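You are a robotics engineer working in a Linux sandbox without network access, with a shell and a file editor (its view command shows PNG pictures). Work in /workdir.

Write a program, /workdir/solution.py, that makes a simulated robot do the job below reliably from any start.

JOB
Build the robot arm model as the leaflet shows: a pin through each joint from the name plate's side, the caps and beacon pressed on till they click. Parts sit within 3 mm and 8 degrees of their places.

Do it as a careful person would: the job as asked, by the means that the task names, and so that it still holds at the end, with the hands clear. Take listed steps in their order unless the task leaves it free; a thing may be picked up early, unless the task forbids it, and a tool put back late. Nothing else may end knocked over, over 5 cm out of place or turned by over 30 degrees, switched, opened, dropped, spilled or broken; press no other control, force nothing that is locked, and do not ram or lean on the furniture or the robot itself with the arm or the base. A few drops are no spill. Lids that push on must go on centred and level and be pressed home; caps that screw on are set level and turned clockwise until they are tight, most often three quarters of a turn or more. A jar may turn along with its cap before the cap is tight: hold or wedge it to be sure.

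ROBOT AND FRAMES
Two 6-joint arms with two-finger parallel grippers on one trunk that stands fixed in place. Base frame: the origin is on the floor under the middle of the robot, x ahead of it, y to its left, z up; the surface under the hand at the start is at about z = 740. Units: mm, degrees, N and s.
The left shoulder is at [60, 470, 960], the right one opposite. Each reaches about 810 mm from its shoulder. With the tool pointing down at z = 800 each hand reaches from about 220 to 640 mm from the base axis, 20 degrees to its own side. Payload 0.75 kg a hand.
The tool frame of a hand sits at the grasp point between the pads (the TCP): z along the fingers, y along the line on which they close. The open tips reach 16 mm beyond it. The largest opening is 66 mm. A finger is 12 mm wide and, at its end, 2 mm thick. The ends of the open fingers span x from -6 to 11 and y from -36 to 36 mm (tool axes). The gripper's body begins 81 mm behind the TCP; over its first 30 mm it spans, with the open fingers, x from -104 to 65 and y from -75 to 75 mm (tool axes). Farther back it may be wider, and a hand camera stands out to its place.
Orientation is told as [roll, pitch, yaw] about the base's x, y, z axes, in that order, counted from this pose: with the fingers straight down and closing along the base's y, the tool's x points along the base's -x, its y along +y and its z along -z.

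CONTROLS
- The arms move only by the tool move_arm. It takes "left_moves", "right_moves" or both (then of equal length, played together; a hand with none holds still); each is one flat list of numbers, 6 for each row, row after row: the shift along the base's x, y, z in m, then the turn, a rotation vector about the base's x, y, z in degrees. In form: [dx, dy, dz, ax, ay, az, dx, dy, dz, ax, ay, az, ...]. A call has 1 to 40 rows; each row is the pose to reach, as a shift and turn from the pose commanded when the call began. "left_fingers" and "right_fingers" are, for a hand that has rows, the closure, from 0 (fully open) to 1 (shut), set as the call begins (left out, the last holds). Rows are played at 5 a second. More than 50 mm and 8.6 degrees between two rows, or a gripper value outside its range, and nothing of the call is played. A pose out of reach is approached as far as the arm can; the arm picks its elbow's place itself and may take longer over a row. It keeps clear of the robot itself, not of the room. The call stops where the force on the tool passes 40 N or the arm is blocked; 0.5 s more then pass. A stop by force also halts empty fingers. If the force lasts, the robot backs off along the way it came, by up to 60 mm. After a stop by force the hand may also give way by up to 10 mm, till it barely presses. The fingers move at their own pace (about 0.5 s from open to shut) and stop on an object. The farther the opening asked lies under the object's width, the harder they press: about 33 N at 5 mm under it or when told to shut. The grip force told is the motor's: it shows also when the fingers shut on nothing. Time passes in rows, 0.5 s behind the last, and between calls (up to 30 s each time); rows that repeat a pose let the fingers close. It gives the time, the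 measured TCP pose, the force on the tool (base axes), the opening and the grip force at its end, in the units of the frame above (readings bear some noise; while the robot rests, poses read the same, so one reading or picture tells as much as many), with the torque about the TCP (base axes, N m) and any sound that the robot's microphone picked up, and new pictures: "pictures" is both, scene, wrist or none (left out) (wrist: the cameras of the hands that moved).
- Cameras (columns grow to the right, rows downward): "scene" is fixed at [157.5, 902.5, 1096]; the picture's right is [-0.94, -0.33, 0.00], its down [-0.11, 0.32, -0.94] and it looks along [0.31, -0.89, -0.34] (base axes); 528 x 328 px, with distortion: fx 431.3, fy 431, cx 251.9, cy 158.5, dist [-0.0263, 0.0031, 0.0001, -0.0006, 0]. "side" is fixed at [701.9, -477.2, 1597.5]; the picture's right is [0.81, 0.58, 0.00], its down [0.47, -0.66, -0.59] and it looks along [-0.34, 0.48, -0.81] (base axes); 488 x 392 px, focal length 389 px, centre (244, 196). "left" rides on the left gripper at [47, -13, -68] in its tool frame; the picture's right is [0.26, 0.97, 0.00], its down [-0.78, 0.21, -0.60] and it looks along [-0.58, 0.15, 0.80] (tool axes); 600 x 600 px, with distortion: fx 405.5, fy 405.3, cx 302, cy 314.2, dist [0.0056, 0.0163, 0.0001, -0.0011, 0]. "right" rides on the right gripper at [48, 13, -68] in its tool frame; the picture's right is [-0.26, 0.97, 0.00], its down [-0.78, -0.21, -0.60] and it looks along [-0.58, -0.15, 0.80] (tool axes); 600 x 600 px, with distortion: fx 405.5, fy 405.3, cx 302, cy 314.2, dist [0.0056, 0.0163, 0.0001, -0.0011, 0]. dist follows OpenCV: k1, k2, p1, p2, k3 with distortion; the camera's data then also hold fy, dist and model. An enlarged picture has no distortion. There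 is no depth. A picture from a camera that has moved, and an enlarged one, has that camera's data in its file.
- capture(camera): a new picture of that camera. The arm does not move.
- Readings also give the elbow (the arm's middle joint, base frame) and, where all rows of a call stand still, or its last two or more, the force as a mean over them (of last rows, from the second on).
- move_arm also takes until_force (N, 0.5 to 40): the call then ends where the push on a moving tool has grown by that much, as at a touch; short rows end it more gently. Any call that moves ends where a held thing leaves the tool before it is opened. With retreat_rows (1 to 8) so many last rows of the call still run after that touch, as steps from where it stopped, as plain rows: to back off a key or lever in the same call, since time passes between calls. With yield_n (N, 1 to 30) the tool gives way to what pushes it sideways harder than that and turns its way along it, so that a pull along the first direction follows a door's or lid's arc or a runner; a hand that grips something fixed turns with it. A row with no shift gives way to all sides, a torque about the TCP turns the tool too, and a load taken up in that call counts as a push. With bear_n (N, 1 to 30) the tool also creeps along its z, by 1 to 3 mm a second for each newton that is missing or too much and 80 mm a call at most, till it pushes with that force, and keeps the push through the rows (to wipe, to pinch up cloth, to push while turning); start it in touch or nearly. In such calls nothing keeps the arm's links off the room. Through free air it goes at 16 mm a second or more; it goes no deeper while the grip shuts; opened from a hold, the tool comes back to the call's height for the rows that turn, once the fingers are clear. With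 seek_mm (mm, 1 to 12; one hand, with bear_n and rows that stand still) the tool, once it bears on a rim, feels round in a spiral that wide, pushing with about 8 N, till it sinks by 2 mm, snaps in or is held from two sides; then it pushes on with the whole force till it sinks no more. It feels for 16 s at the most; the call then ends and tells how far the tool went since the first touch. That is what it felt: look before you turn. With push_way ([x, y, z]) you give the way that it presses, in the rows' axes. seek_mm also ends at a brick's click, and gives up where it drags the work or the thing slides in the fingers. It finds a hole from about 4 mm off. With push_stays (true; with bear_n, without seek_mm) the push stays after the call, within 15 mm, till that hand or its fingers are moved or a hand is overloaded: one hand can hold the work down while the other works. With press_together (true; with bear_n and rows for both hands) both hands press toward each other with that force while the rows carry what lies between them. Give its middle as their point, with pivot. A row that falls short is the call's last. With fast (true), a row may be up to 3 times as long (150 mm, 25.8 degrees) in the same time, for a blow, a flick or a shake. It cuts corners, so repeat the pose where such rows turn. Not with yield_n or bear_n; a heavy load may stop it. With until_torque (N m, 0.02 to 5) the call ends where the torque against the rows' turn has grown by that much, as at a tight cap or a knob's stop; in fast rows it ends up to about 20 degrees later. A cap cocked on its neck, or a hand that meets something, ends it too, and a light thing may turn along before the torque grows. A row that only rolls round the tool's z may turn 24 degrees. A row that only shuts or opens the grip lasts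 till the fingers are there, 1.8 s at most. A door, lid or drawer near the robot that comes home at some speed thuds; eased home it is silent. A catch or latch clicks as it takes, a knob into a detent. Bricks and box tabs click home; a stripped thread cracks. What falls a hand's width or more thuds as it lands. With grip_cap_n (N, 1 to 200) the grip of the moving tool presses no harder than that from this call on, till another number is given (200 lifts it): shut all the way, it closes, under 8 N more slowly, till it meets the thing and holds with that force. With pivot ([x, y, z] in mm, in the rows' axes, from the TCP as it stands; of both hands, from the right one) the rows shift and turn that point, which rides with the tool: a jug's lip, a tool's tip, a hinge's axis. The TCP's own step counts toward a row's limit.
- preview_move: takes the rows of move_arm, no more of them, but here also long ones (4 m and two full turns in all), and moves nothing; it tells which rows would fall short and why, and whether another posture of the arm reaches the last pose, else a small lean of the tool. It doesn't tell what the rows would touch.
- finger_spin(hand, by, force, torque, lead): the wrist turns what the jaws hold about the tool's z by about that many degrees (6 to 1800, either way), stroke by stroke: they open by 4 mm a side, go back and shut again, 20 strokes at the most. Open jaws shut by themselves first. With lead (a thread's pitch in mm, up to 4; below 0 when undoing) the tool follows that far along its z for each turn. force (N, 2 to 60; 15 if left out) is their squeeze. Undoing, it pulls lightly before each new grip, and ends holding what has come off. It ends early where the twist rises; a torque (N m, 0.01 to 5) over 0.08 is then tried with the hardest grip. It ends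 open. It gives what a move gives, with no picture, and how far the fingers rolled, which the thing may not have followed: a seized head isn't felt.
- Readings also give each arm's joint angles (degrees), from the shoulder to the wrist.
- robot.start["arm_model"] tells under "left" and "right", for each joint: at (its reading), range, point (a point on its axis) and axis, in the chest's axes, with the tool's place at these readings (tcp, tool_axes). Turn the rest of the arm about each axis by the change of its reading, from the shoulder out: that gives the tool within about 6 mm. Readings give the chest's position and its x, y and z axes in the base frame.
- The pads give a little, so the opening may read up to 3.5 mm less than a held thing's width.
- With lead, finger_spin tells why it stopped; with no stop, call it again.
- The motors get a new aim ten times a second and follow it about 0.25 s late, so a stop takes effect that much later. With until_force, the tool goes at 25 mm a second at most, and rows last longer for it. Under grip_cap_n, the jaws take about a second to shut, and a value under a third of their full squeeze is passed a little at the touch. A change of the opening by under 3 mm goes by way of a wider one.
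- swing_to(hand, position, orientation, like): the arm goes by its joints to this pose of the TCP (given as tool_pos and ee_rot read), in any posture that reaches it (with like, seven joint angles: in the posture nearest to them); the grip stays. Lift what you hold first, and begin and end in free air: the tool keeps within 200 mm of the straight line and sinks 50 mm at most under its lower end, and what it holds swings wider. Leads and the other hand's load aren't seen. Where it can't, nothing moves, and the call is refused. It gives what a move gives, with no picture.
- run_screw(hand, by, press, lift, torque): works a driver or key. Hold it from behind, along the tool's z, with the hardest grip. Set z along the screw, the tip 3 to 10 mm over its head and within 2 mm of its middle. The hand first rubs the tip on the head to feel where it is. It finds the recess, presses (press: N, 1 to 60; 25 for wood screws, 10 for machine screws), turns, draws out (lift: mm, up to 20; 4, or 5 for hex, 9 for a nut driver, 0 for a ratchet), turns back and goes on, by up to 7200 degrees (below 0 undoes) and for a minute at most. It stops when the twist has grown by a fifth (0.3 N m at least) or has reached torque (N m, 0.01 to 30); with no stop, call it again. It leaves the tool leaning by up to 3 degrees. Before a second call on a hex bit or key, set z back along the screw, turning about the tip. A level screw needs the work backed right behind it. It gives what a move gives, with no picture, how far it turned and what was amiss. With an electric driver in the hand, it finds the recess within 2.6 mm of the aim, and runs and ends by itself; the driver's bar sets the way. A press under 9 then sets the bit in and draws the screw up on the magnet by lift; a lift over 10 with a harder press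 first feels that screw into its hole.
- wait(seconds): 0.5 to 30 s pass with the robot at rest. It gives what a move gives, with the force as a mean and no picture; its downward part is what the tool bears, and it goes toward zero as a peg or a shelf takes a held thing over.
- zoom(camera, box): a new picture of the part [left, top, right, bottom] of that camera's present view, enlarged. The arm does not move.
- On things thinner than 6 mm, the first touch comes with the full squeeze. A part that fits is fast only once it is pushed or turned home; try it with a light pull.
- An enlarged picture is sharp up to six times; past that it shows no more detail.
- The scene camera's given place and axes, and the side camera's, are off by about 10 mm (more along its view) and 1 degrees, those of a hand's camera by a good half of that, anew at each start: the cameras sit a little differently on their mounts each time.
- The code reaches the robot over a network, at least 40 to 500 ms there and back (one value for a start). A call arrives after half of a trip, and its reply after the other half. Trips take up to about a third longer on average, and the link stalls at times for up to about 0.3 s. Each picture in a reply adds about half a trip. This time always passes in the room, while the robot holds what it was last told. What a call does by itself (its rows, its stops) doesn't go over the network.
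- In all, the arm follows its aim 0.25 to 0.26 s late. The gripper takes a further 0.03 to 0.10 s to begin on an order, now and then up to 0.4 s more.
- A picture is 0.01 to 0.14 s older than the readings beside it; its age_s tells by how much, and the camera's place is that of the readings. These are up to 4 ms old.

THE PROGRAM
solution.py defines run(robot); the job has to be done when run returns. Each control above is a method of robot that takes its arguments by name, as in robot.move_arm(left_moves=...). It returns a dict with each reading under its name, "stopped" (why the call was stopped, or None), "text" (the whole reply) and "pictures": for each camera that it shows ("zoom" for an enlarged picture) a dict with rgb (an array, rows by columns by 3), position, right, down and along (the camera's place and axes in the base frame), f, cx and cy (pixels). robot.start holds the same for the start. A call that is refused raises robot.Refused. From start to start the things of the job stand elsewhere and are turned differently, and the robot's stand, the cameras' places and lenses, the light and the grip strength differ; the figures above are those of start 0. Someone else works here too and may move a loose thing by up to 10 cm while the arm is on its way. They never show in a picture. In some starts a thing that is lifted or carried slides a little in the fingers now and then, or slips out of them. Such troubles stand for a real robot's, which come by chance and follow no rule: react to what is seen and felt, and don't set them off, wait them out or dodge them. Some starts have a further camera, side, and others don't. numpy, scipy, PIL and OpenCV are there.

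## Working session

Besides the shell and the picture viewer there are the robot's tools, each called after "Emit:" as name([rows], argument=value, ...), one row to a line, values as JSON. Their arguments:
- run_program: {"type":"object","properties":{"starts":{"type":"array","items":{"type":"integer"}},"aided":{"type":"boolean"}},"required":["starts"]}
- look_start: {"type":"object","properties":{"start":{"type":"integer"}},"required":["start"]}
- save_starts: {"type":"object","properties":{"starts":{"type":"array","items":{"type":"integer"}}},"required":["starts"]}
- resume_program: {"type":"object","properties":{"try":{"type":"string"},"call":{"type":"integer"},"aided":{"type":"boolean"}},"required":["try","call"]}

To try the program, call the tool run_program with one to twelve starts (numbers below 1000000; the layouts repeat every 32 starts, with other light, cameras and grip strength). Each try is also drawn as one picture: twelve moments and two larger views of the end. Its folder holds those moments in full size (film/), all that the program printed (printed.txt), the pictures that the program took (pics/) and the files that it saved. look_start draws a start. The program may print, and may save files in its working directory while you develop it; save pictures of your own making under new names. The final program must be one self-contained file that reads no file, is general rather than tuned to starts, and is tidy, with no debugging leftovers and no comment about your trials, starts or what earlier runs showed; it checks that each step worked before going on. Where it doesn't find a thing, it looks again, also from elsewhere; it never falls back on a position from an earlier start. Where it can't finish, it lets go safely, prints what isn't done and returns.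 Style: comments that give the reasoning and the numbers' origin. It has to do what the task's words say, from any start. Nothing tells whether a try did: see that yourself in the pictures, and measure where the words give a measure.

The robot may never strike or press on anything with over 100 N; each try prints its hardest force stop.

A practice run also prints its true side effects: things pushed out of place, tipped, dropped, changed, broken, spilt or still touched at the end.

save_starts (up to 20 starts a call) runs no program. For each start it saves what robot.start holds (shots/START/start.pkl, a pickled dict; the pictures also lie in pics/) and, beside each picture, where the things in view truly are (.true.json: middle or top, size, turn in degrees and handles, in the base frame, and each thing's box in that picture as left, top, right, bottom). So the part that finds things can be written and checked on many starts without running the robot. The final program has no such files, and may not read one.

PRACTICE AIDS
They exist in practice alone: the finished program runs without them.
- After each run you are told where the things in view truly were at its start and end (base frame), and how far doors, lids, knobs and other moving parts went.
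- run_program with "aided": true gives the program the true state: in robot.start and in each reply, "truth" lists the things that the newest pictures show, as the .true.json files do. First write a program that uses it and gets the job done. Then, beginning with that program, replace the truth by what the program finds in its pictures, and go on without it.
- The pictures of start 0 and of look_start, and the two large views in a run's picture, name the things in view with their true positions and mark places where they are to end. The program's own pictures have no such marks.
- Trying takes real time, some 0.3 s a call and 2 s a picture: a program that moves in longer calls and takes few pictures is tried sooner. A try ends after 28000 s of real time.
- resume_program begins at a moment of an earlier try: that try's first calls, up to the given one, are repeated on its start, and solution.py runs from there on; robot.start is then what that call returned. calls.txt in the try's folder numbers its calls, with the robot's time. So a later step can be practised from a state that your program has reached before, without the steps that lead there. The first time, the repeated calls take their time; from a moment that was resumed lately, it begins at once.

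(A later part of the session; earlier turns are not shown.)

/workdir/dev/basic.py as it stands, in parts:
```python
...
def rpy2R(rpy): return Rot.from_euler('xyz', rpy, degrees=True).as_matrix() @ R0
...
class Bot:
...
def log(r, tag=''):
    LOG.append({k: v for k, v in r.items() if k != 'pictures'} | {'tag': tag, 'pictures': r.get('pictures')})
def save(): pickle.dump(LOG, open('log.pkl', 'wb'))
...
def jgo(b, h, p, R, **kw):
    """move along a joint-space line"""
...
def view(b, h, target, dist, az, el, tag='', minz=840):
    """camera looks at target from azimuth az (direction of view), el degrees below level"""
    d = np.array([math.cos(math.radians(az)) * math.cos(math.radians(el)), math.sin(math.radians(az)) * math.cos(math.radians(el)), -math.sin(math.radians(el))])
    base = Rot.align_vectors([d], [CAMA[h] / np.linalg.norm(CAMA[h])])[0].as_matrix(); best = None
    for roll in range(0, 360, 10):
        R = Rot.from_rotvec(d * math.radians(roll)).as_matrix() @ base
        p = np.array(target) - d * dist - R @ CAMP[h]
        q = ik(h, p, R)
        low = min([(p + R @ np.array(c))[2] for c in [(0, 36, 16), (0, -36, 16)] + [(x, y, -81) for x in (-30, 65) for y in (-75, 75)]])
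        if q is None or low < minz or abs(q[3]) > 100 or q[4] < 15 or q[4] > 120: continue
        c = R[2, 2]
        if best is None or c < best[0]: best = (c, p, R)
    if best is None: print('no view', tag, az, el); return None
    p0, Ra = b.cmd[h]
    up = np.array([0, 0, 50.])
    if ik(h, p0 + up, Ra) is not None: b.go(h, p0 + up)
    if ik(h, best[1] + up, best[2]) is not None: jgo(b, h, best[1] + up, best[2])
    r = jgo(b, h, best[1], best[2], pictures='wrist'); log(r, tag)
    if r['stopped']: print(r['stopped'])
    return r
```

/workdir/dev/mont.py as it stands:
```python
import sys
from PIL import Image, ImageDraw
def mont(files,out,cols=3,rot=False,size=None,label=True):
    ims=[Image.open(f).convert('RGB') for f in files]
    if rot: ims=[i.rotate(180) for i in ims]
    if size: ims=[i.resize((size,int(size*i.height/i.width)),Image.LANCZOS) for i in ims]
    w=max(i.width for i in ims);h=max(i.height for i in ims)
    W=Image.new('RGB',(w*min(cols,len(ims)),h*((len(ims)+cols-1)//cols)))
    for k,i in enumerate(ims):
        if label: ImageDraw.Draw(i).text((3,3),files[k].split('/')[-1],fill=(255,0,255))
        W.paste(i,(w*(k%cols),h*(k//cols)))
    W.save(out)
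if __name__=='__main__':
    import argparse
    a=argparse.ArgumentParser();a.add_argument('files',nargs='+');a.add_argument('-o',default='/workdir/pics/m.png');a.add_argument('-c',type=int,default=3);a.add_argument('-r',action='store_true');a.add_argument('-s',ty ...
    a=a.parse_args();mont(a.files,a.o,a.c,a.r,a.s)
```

View /workdir/pics/l1.png

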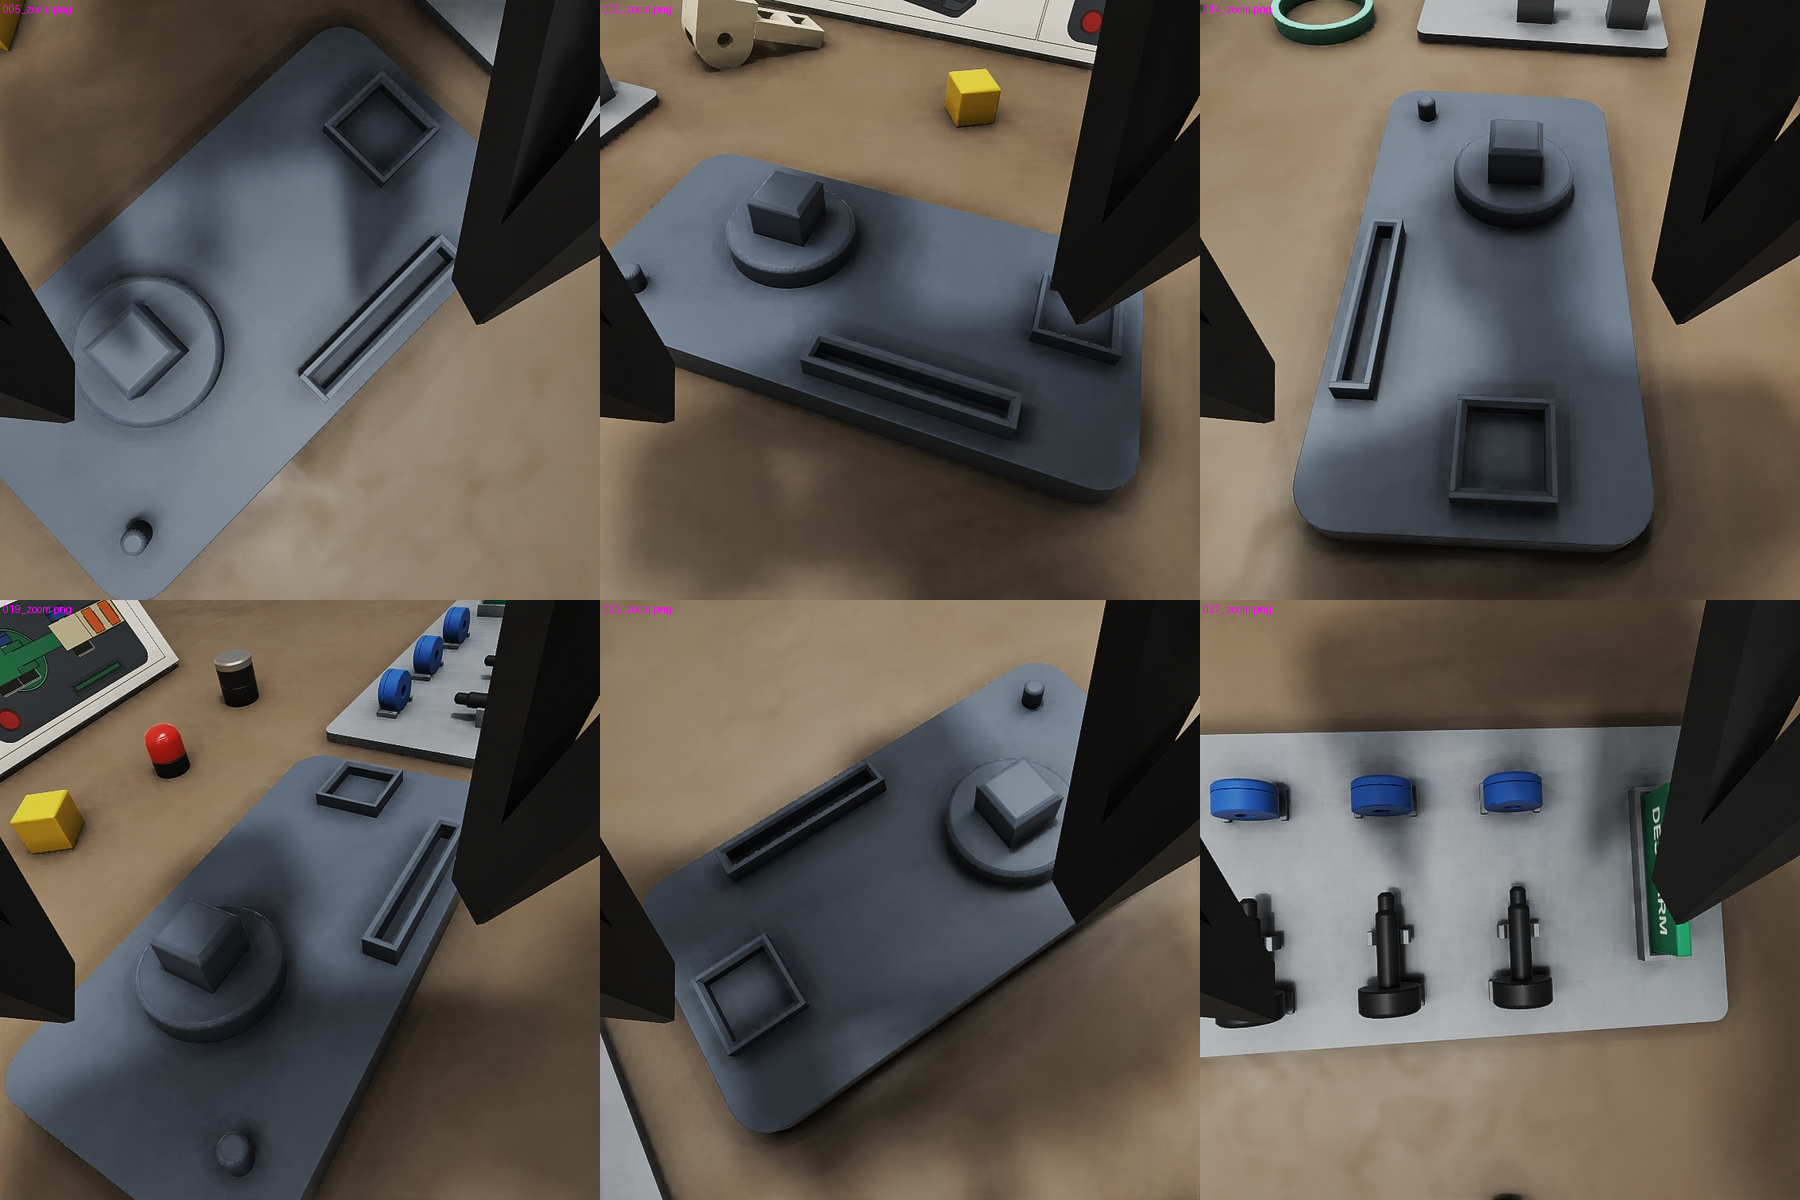

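View /workdir/pics/l2.png

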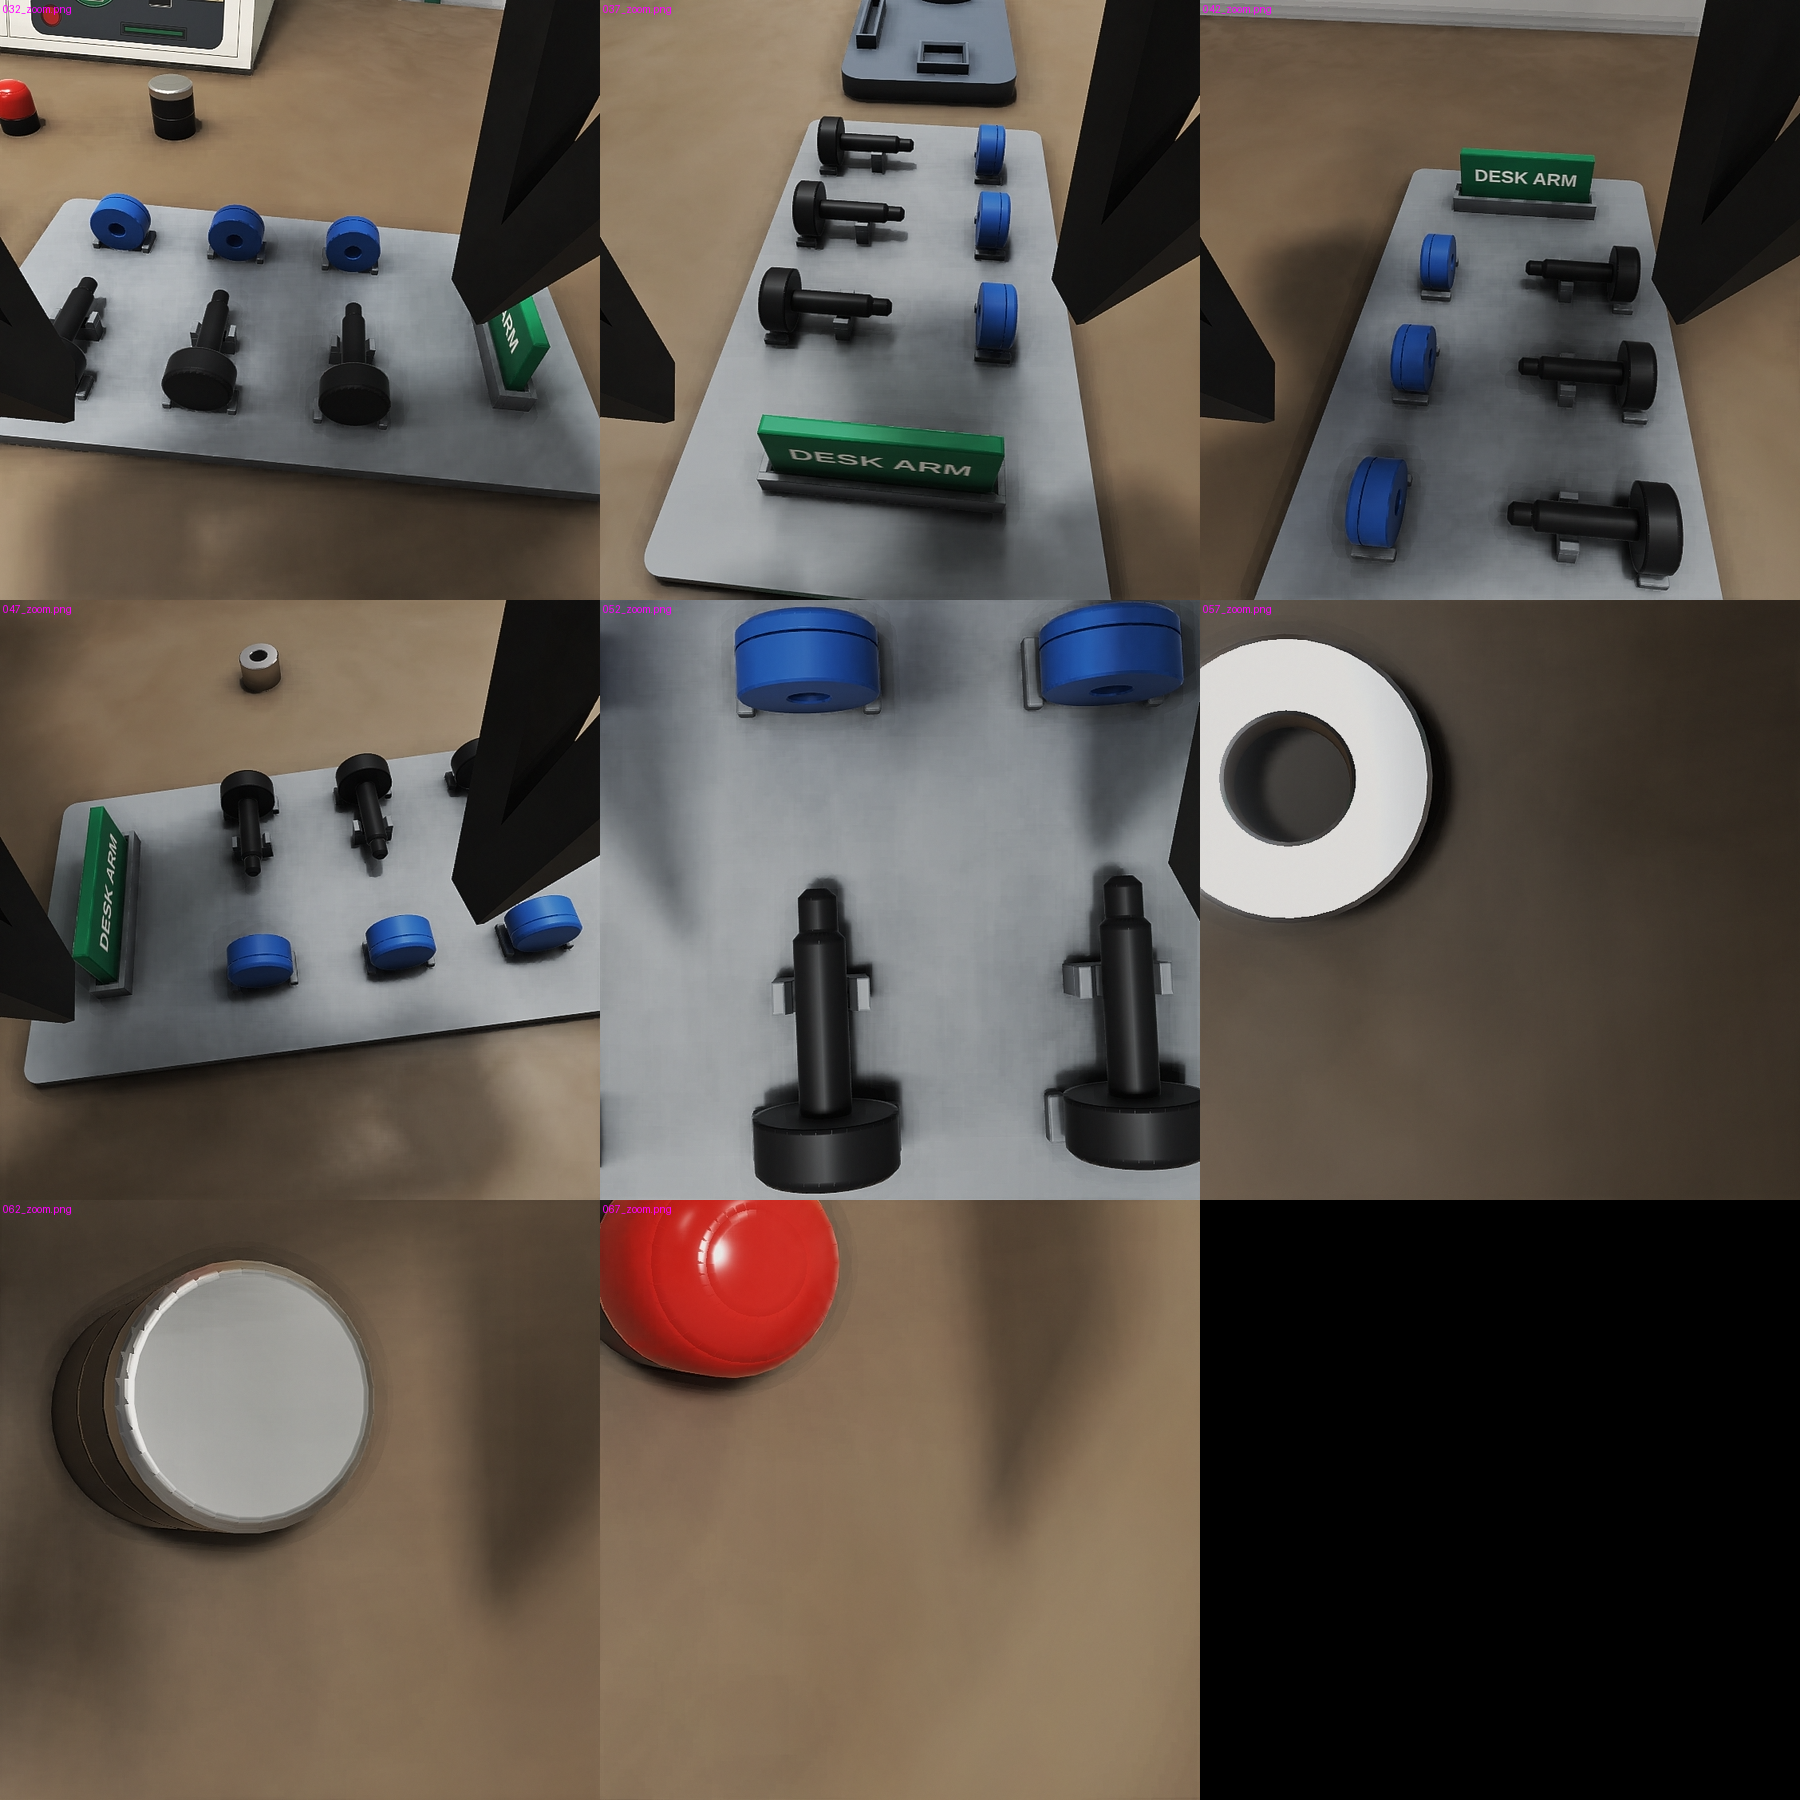

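```bash
cd /workdir; cat dev/basic.py > solution.py; cat >> solution.py <<'E'
def run(robot):
    b = Bot(robot)
    T={t['name']:t for t in robot.start['truth']}
    def vz(h,t,dist,az,el,tag,half,minz=800):
        for dd in (0,20,40,70):
            r=view(b,h,t,dist+dd,az,el,tag,minz)
            if r is not None: break
        if r is None: return
        k=int(min(270,half/(dist+dd)*405+25))
        log(robot.zoom(camera=h, box=[300-k,320-k,300+k,320+k]),tag)
    jgo(b,'right',[300,-420,1000],rpy2R([0,0,0]))
    c=lambda n:T[n]['centre']; yaw=lambda n:T[n]['yaw']
    if c('model base')[0]==472:
        for az,el in ((0,88),(0,50),(-60,45),(-100,50),(70,50),(170,70)): vz('left',c('green shoulder'),170,az,el,'shoulder',45,812)
        for az,el in ((0,88),(30,50),(-60,50),(120,55)): vz('left',c('cream upper arm'),190,az,el,'upper',66,810)
        for az,el in ((0,88),(-18,45),(-100,50),(60,55),(162,55)): vz('left',c('green forearm'),190,az,el,'fore',78,810)
        for az,el in ((0,88),(-38,50),(-120,50),(50,50)): vz('left',c('cream gripper head'),170,az,el,'head',42,800)
        for az,el in ((0,88),(0,45),(-90,45),(90,50)): vz('left',[511,138,775],170,az,el,'finger',48,820)
        for az,el in ((0,88),(0,55),(-90,55),(90,55)): vz('left',[480,225,750],260,az,el,'tray',120,830)
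        for az,el in ((0,88),(-30,45)): vz('left',c('pale green base ring'),160,az,el,'ring',32,790)
    elif c('model base')[0]==495:
        for az,el in ((0,88),(0,60),(-90,60),(90,60),(180,70)): vz('left',c('cream gripper head'),160,az,el,'head',42,800)
    else:
        for az,el in ((0,88),(0,45),(-90,55),(90,55),(180,45),(150,55),(-150,55)): vz('left',c('green forearm'),190,az,el,'fore',76,810)
    save()
E
sed -i "s/if best is None: print('no view', tag, az, el); return None/if best is None: return None/" solution.py dev/basic.py
```

```text
(no output)
```

Emit:
run_program(starts=[0,27,12], aided=true)

```text
start 0: the program ran to its end; ended at 208 s after 108 calls; force stops 0; side effects: none; picture: runs/006_start0/film.png
truly, at the start (base frame, mm): model base middle [472.0, -49.0, 760.0], turned -89.0 degrees; pale green base ring middle [361.0, 131.0, 745.0], turned -95.0 degrees; green shoulder middle [666.0, 269.0, 769.0], turned -6.0 degrees; model motor middle [617.0, -207.0, 754.0], turned 30.0 degrees; cream upper arm middle [406.0, 433.0, 747.0], turned 121.0 degrees; green forearm middle [254.0, 65.0, 761.0], turned 72.0 degrees; steel counterweight middle [341.0, -299.0, 747.0], turned 76.0 degrees; cream gripper head middle [636.0, 95.0, 753.0], turned -38.0 degrees; orange finger middle [485.0, 138.0, 774.0], turned -90.0 degrees; orange finger middle [538.0, 138.0, 774.0], turned -90.0 degrees; black joint pin middle [450.0, -213.0, 757.0], turned -90.0 degrees; black joint pin middle [450.0, -261.0, 757.0], turned -90.0 degrees; black joint pin middle [450.0, -309.0, 757.0], turned -90.0 degrees; yellow cube middle [618.0, -49.0, 751.0], turned 34.0 degrees; green name plate middle [475.0, -363.0, 761.0], turned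 0.0 degrees; blue pin cap middle [507.0, -213.0, 757.0], turned -90.0 degrees
truly, at the end (base frame, mm): model base middle [472.0, -49.0, 760.0], turned -89.0 degrees; pale green base ring middle [361.0, 131.0, 745.0], turned -95.0 degrees; green shoulder middle [666.0, 269.0, 769.0], turned -6.0 degrees; model motor middle [617.0, -207.0, 754.0], turned 30.0 degrees; cream upper arm middle [406.0, 433.0, 747.0], turned 121.0 degrees; green forearm middle [254.0, 65.0, 761.0], turned 72.0 degrees; steel counterweight middle [341.0, -299.0, 747.0], turned 76.0 degrees; cream gripper head middle [636.0, 95.0, 753.0], turned -38.0 degrees; orange finger middle [488.0, 146.0, 774.0], turned -88.0 degrees; orange finger middle [541.0, 148.0, 775.0], turned -88.0 degrees; black joint pin middle [450.0, -213.0, 757.0], turned -90.0 degrees; black joint pin middle [450.0, -261.0, 757.0], turned -90.0 degrees; black joint pin middle [450.0, -309.0, 757.0], turned -90.0 degrees; yellow cube middle [618.0, -49.0, 751.0], turned 34.0 degrees; green name plate middle [475.0, -363.0, 761.0], turned 0.0 degrees; blue pin cap middle [507.0, -213.0, 757.0], turned -90.0 degrees

start 27: the program ran to its end; ended at 33 s after 19 calls; force stops 0; side effects: none; picture: runs/006_start27/film.png
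truly, at the start (base frame, mm): model base middle [495.0, -6.0, 760.0], turned -163.0 degrees; pale green base ring middle [478.0, 461.0, 745.0], turned 94.0 degrees; green shoulder middle [756.0, 291.0, 769.0], turned 90.0 degrees; model motor middle [635.0, -225.0, 754.0], turned -96.0 degrees; cream upper arm middle [290.0, 263.0, 747.0], turned 23.0 degrees; green forearm middle [536.0, 207.0, 764.0], turned 16.0 degrees; steel counterweight middle [725.0, -415.0, 747.0], turned -157.0 degrees; cream gripper head middle [544.0, 383.0, 760.0], turned -141.0 degrees; orange finger middle [485.0, 138.0, 774.0], turned -90.0 degrees; orange finger middle [538.0, 138.0, 774.0], turned -90.0 degrees; black joint pin middle [462.0, -206.0, 757.0], turned -74.0 degrees; black joint pin middle [475.0, -252.0, 757.0], turned -74.0 degrees; black joint pin middle [489.0, -298.0, 757.0], turned -74.0 degrees; yellow cube middle [645.0, -118.0, 751.0], turned 63.0 degrees; green name plate middle [528.0, -343.0, 761.0], turned 16.0 degrees; blue pin cap middle [516.0, -190.0, 757.0], turned -74.0 degrees
truly, at the end (base frame, mm): model base middle [495.0, -6.0, 760.0], turned -163.0 degrees; pale green base ring middle [478.0, 461.0, 745.0], turned 94.0 degrees; green shoulder middle [756.0, 291.0, 769.0], turned 90.0 degrees; model motor middle [635.0, -225.0, 754.0], turned -96.0 degrees; cream upper arm middle [290.0, 263.0, 747.0], turned 23.0 degrees; green forearm middle [536.0, 207.0, 764.0], turned 16.0 degrees; steel counterweight middle [725.0, -415.0, 747.0], turned -157.0 degrees; cream gripper head middle [544.0, 383.0, 760.0], turned -141.0 degrees; orange finger middle [485.0, 138.0, 774.0], turned -90.0 degrees; orange finger middle [538.0, 138.0,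 774.0], turned -90.0 degrees; black joint pin middle [462.0, -206.0, 757.0], turned -74.0 degrees; black joint pin middle [475.0, -252.0, 757.0], turned -74.0 degrees; black joint pin middle [489.0, -298.0, 757.0], turned -74.0 degrees; yellow cube middle [645.0, -118.0, 751.0], turned 63.0 degrees; green name plate middle [528.0, -343.0, 761.0], turned 16.0 degrees; blue pin cap middle [516.0, -190.0, 757.0], turned -74.0 degrees

start 12: the program ran to its end; ended at 62 s after 29 calls; force stops 0; side effects: none; picture: runs/006_start12/film.png
truly, at the start (base frame, mm): model base middle [492.0, -112.0, 760.0], turned -144.0 degrees; pale green base ring middle [536.0, 378.0, 745.0], turned 100.0 degrees; green shoulder middle [357.0, 180.0, 769.0], turned -51.0 degrees; model motor middle [335.0, -339.0, 754.0], turned 99.0 degrees; cream upper arm middle [327.0, 51.0, 747.0], turned -86.0 degrees; green forearm middle [428.0, 292.0, 753.0], turned 87.0 degrees; steel counterweight middle [703.0, -460.0, 747.0], turned -172.0 degrees; cream gripper head middle [665.0, 241.0, 753.0], turned -51.0 degrees; orange finger middle [499.0, 40.0, 774.0], turned -92.0 degrees; orange finger middle [552.0, 38.0, 774.0], turned -92.0 degrees; black joint pin middle [448.0, -292.0, 757.0], turned -90.0 degrees; black joint pin middle [448.0, -340.0, 757.0], turned -90.0 degrees; black joint pin middle [447.0, -388.0, 757.0], turned -90.0 degrees; yellow cube middle [587.0, -308.0, 751.0], turned 19.0 degrees; green name plate middle [471.0, -442.0, 761.0], turned 0.0 degrees; blue pin cap middle [504.0, -292.0, 757.0], turned -90.0 degrees
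truly, at the end (base frame, mm): model base middle [492.0, -112.0, 760.0], turned -144.0 degrees; pale green base ring middle [536.0, 378.0, 745.0], turned 100.0 degrees; green shoulder middle [357.0, 180.0, 769.0], turned -51.0 degrees; model motor middle [335.0, -339.0, 754.0], turned 99.0 degrees; cream upper arm middle [327.0, 51.0, 747.0], turned -86.0 degrees; green forearm middle [428.0, 292.0, 753.0], turned 87.0 degrees; steel counterweight middle [703.0, -460.0, 747.0], turned -172.0 degrees; cream gripper head middle [665.0, 241.0, 753.0], turned -51.0 degrees; orange finger middle [499.0, 40.0, 774.0], turned -92.0 degrees; orange finger middle [552.0, 38.0, 774.0], turned -92.0 degrees; black joint pin middle [448.0, -292.0, 757.0], turned -90.0 degrees; black joint pin middle [448.0, -340.0, 757.0], turned -90.0 degrees; black joint pin middle [447.0, -388.0, 757.0], turned -90.0 degrees; yellow cube middle [587.0, -308.0, 751.0], turned 19.0 degrees; green name plate middle [471.0, -442.0, 761.0], turned 0.0 degrees; blue pin cap middle [504.0, -292.0, 757.0], turned -90.0 degrees
```

```bash
cd /workdir; ls runs; z=(runs/006*/pics/*_zoom.png); echo ${#z[@]}; python3 dev/mont.py -r -c 4 -s 480 ${z[@]:0:12} -o pics/l1.png; python3 dev/mont.py -r -c 4 -s 480 ${z[@]:12:16} -o pics/l2.png; python3 dev/mont.py -r -c 4 -s 480 runs/00[78]*/pics/*_zoom.png -o pics/l3.png
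```

```text
003_start0
004_start0
005_start0
006_start0
006_start12
006_start27
40Traceback (most recent call last):
  File "/workdir/dev/mont.py", line 16, in <module>
    a=a.parse_args();mont(a.files,a.o,a.c,a.r,a.s)
                     ~~~~^^^^^^^^^^^^^^^^^^^^^^^^^
  File "/workdir/dev/mont.py", line 4, in mont
    ims=[Image.open(f).convert('RGB') for f in files]
         ~~~~~~~~~~^^^
    fp = builtins.open(filename, "rb")
FileNotFoundError: [Errno 2] No such file or directory: 'runs/00[78]*/pics/*_zoom.png'
```

View /workdir/pics/l1.png

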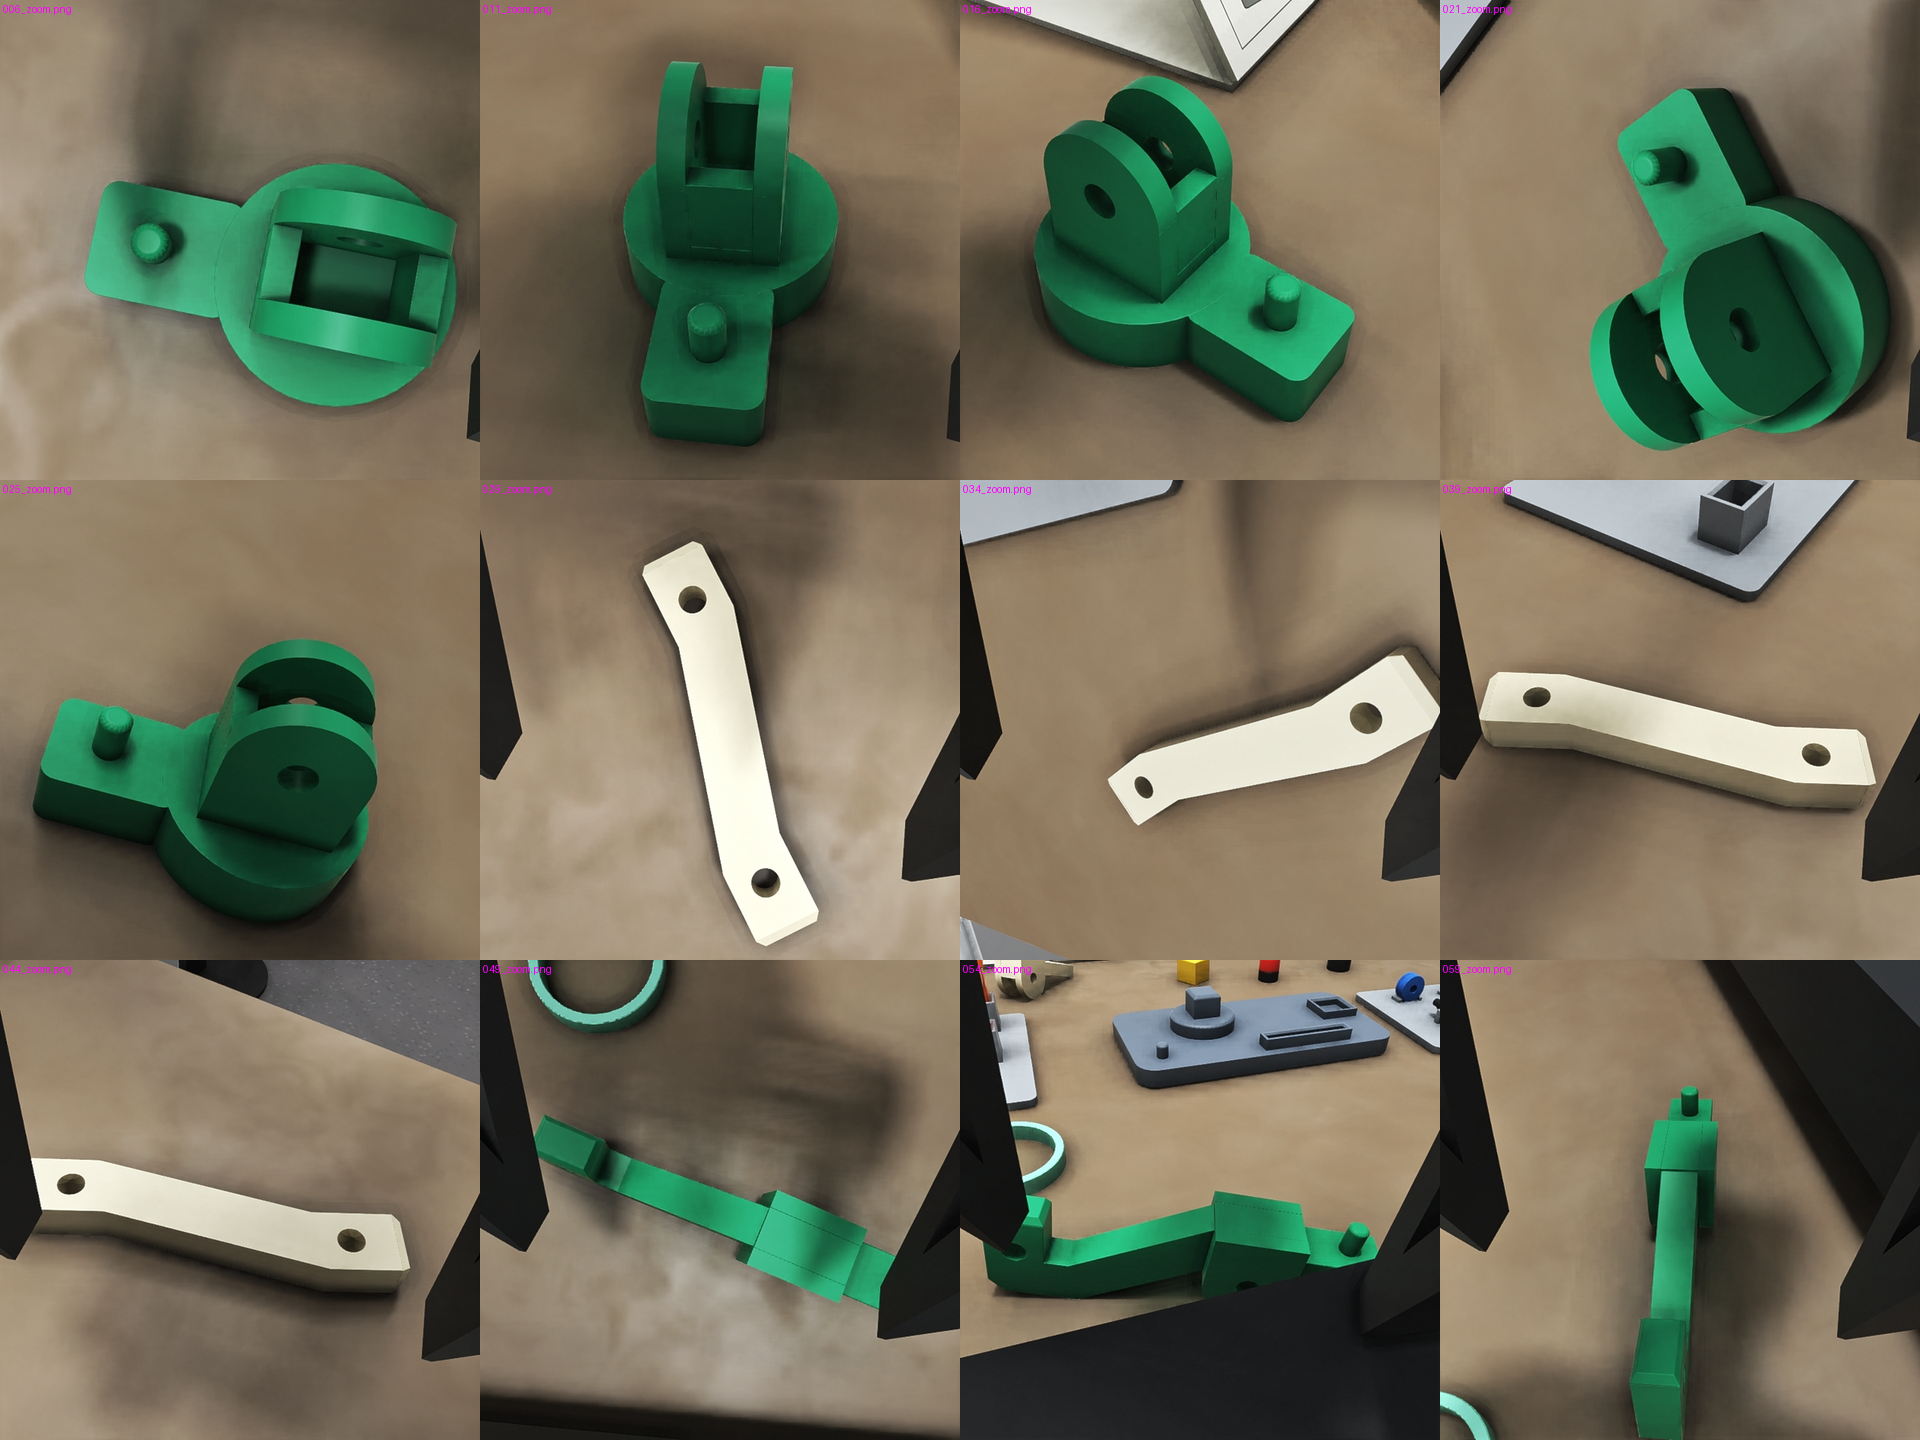

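View /workdir/pics/l2.png

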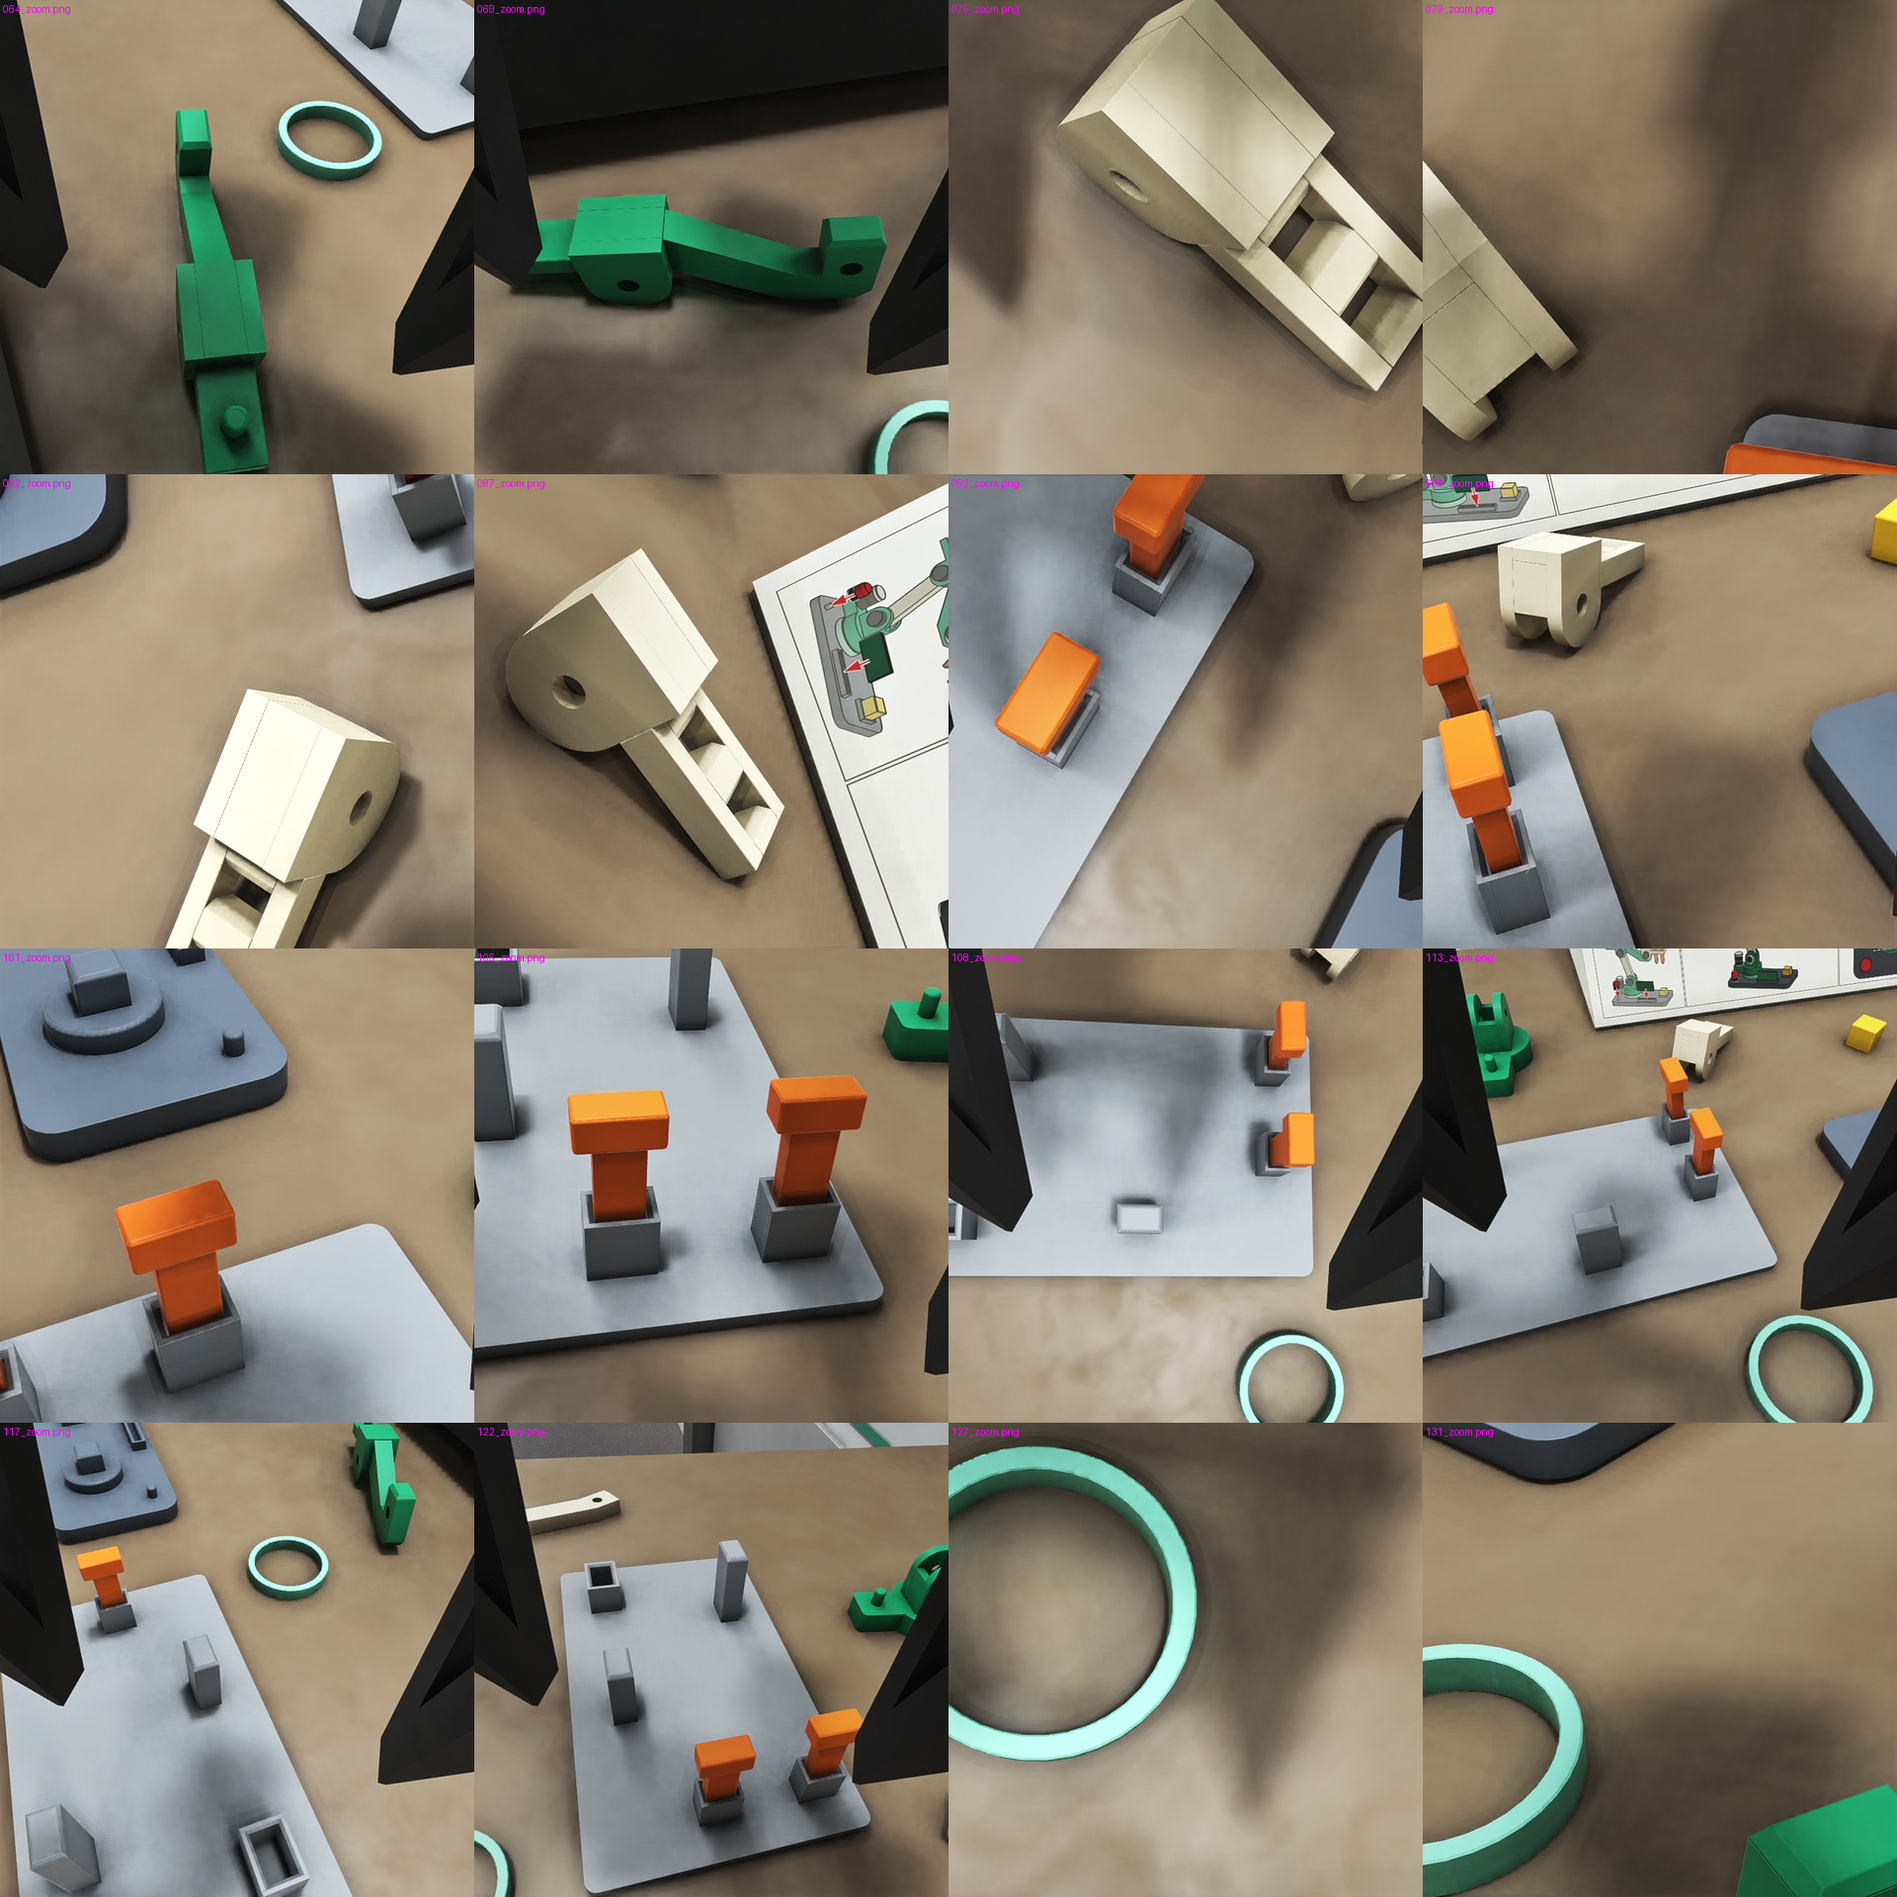

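View /workdir/pics/l3.png

```text
The path /workdir/pics/l3.png does not exist. Please provide a valid path.
```

```bash
cd /workdir; python3 dev/mont.py -r -c 4 -s 480 runs/006_start12/pics/*_zoom.png runs/006_start27/pics/*_zoom.png -o pics/l3.png
```

```text
(no output)
```

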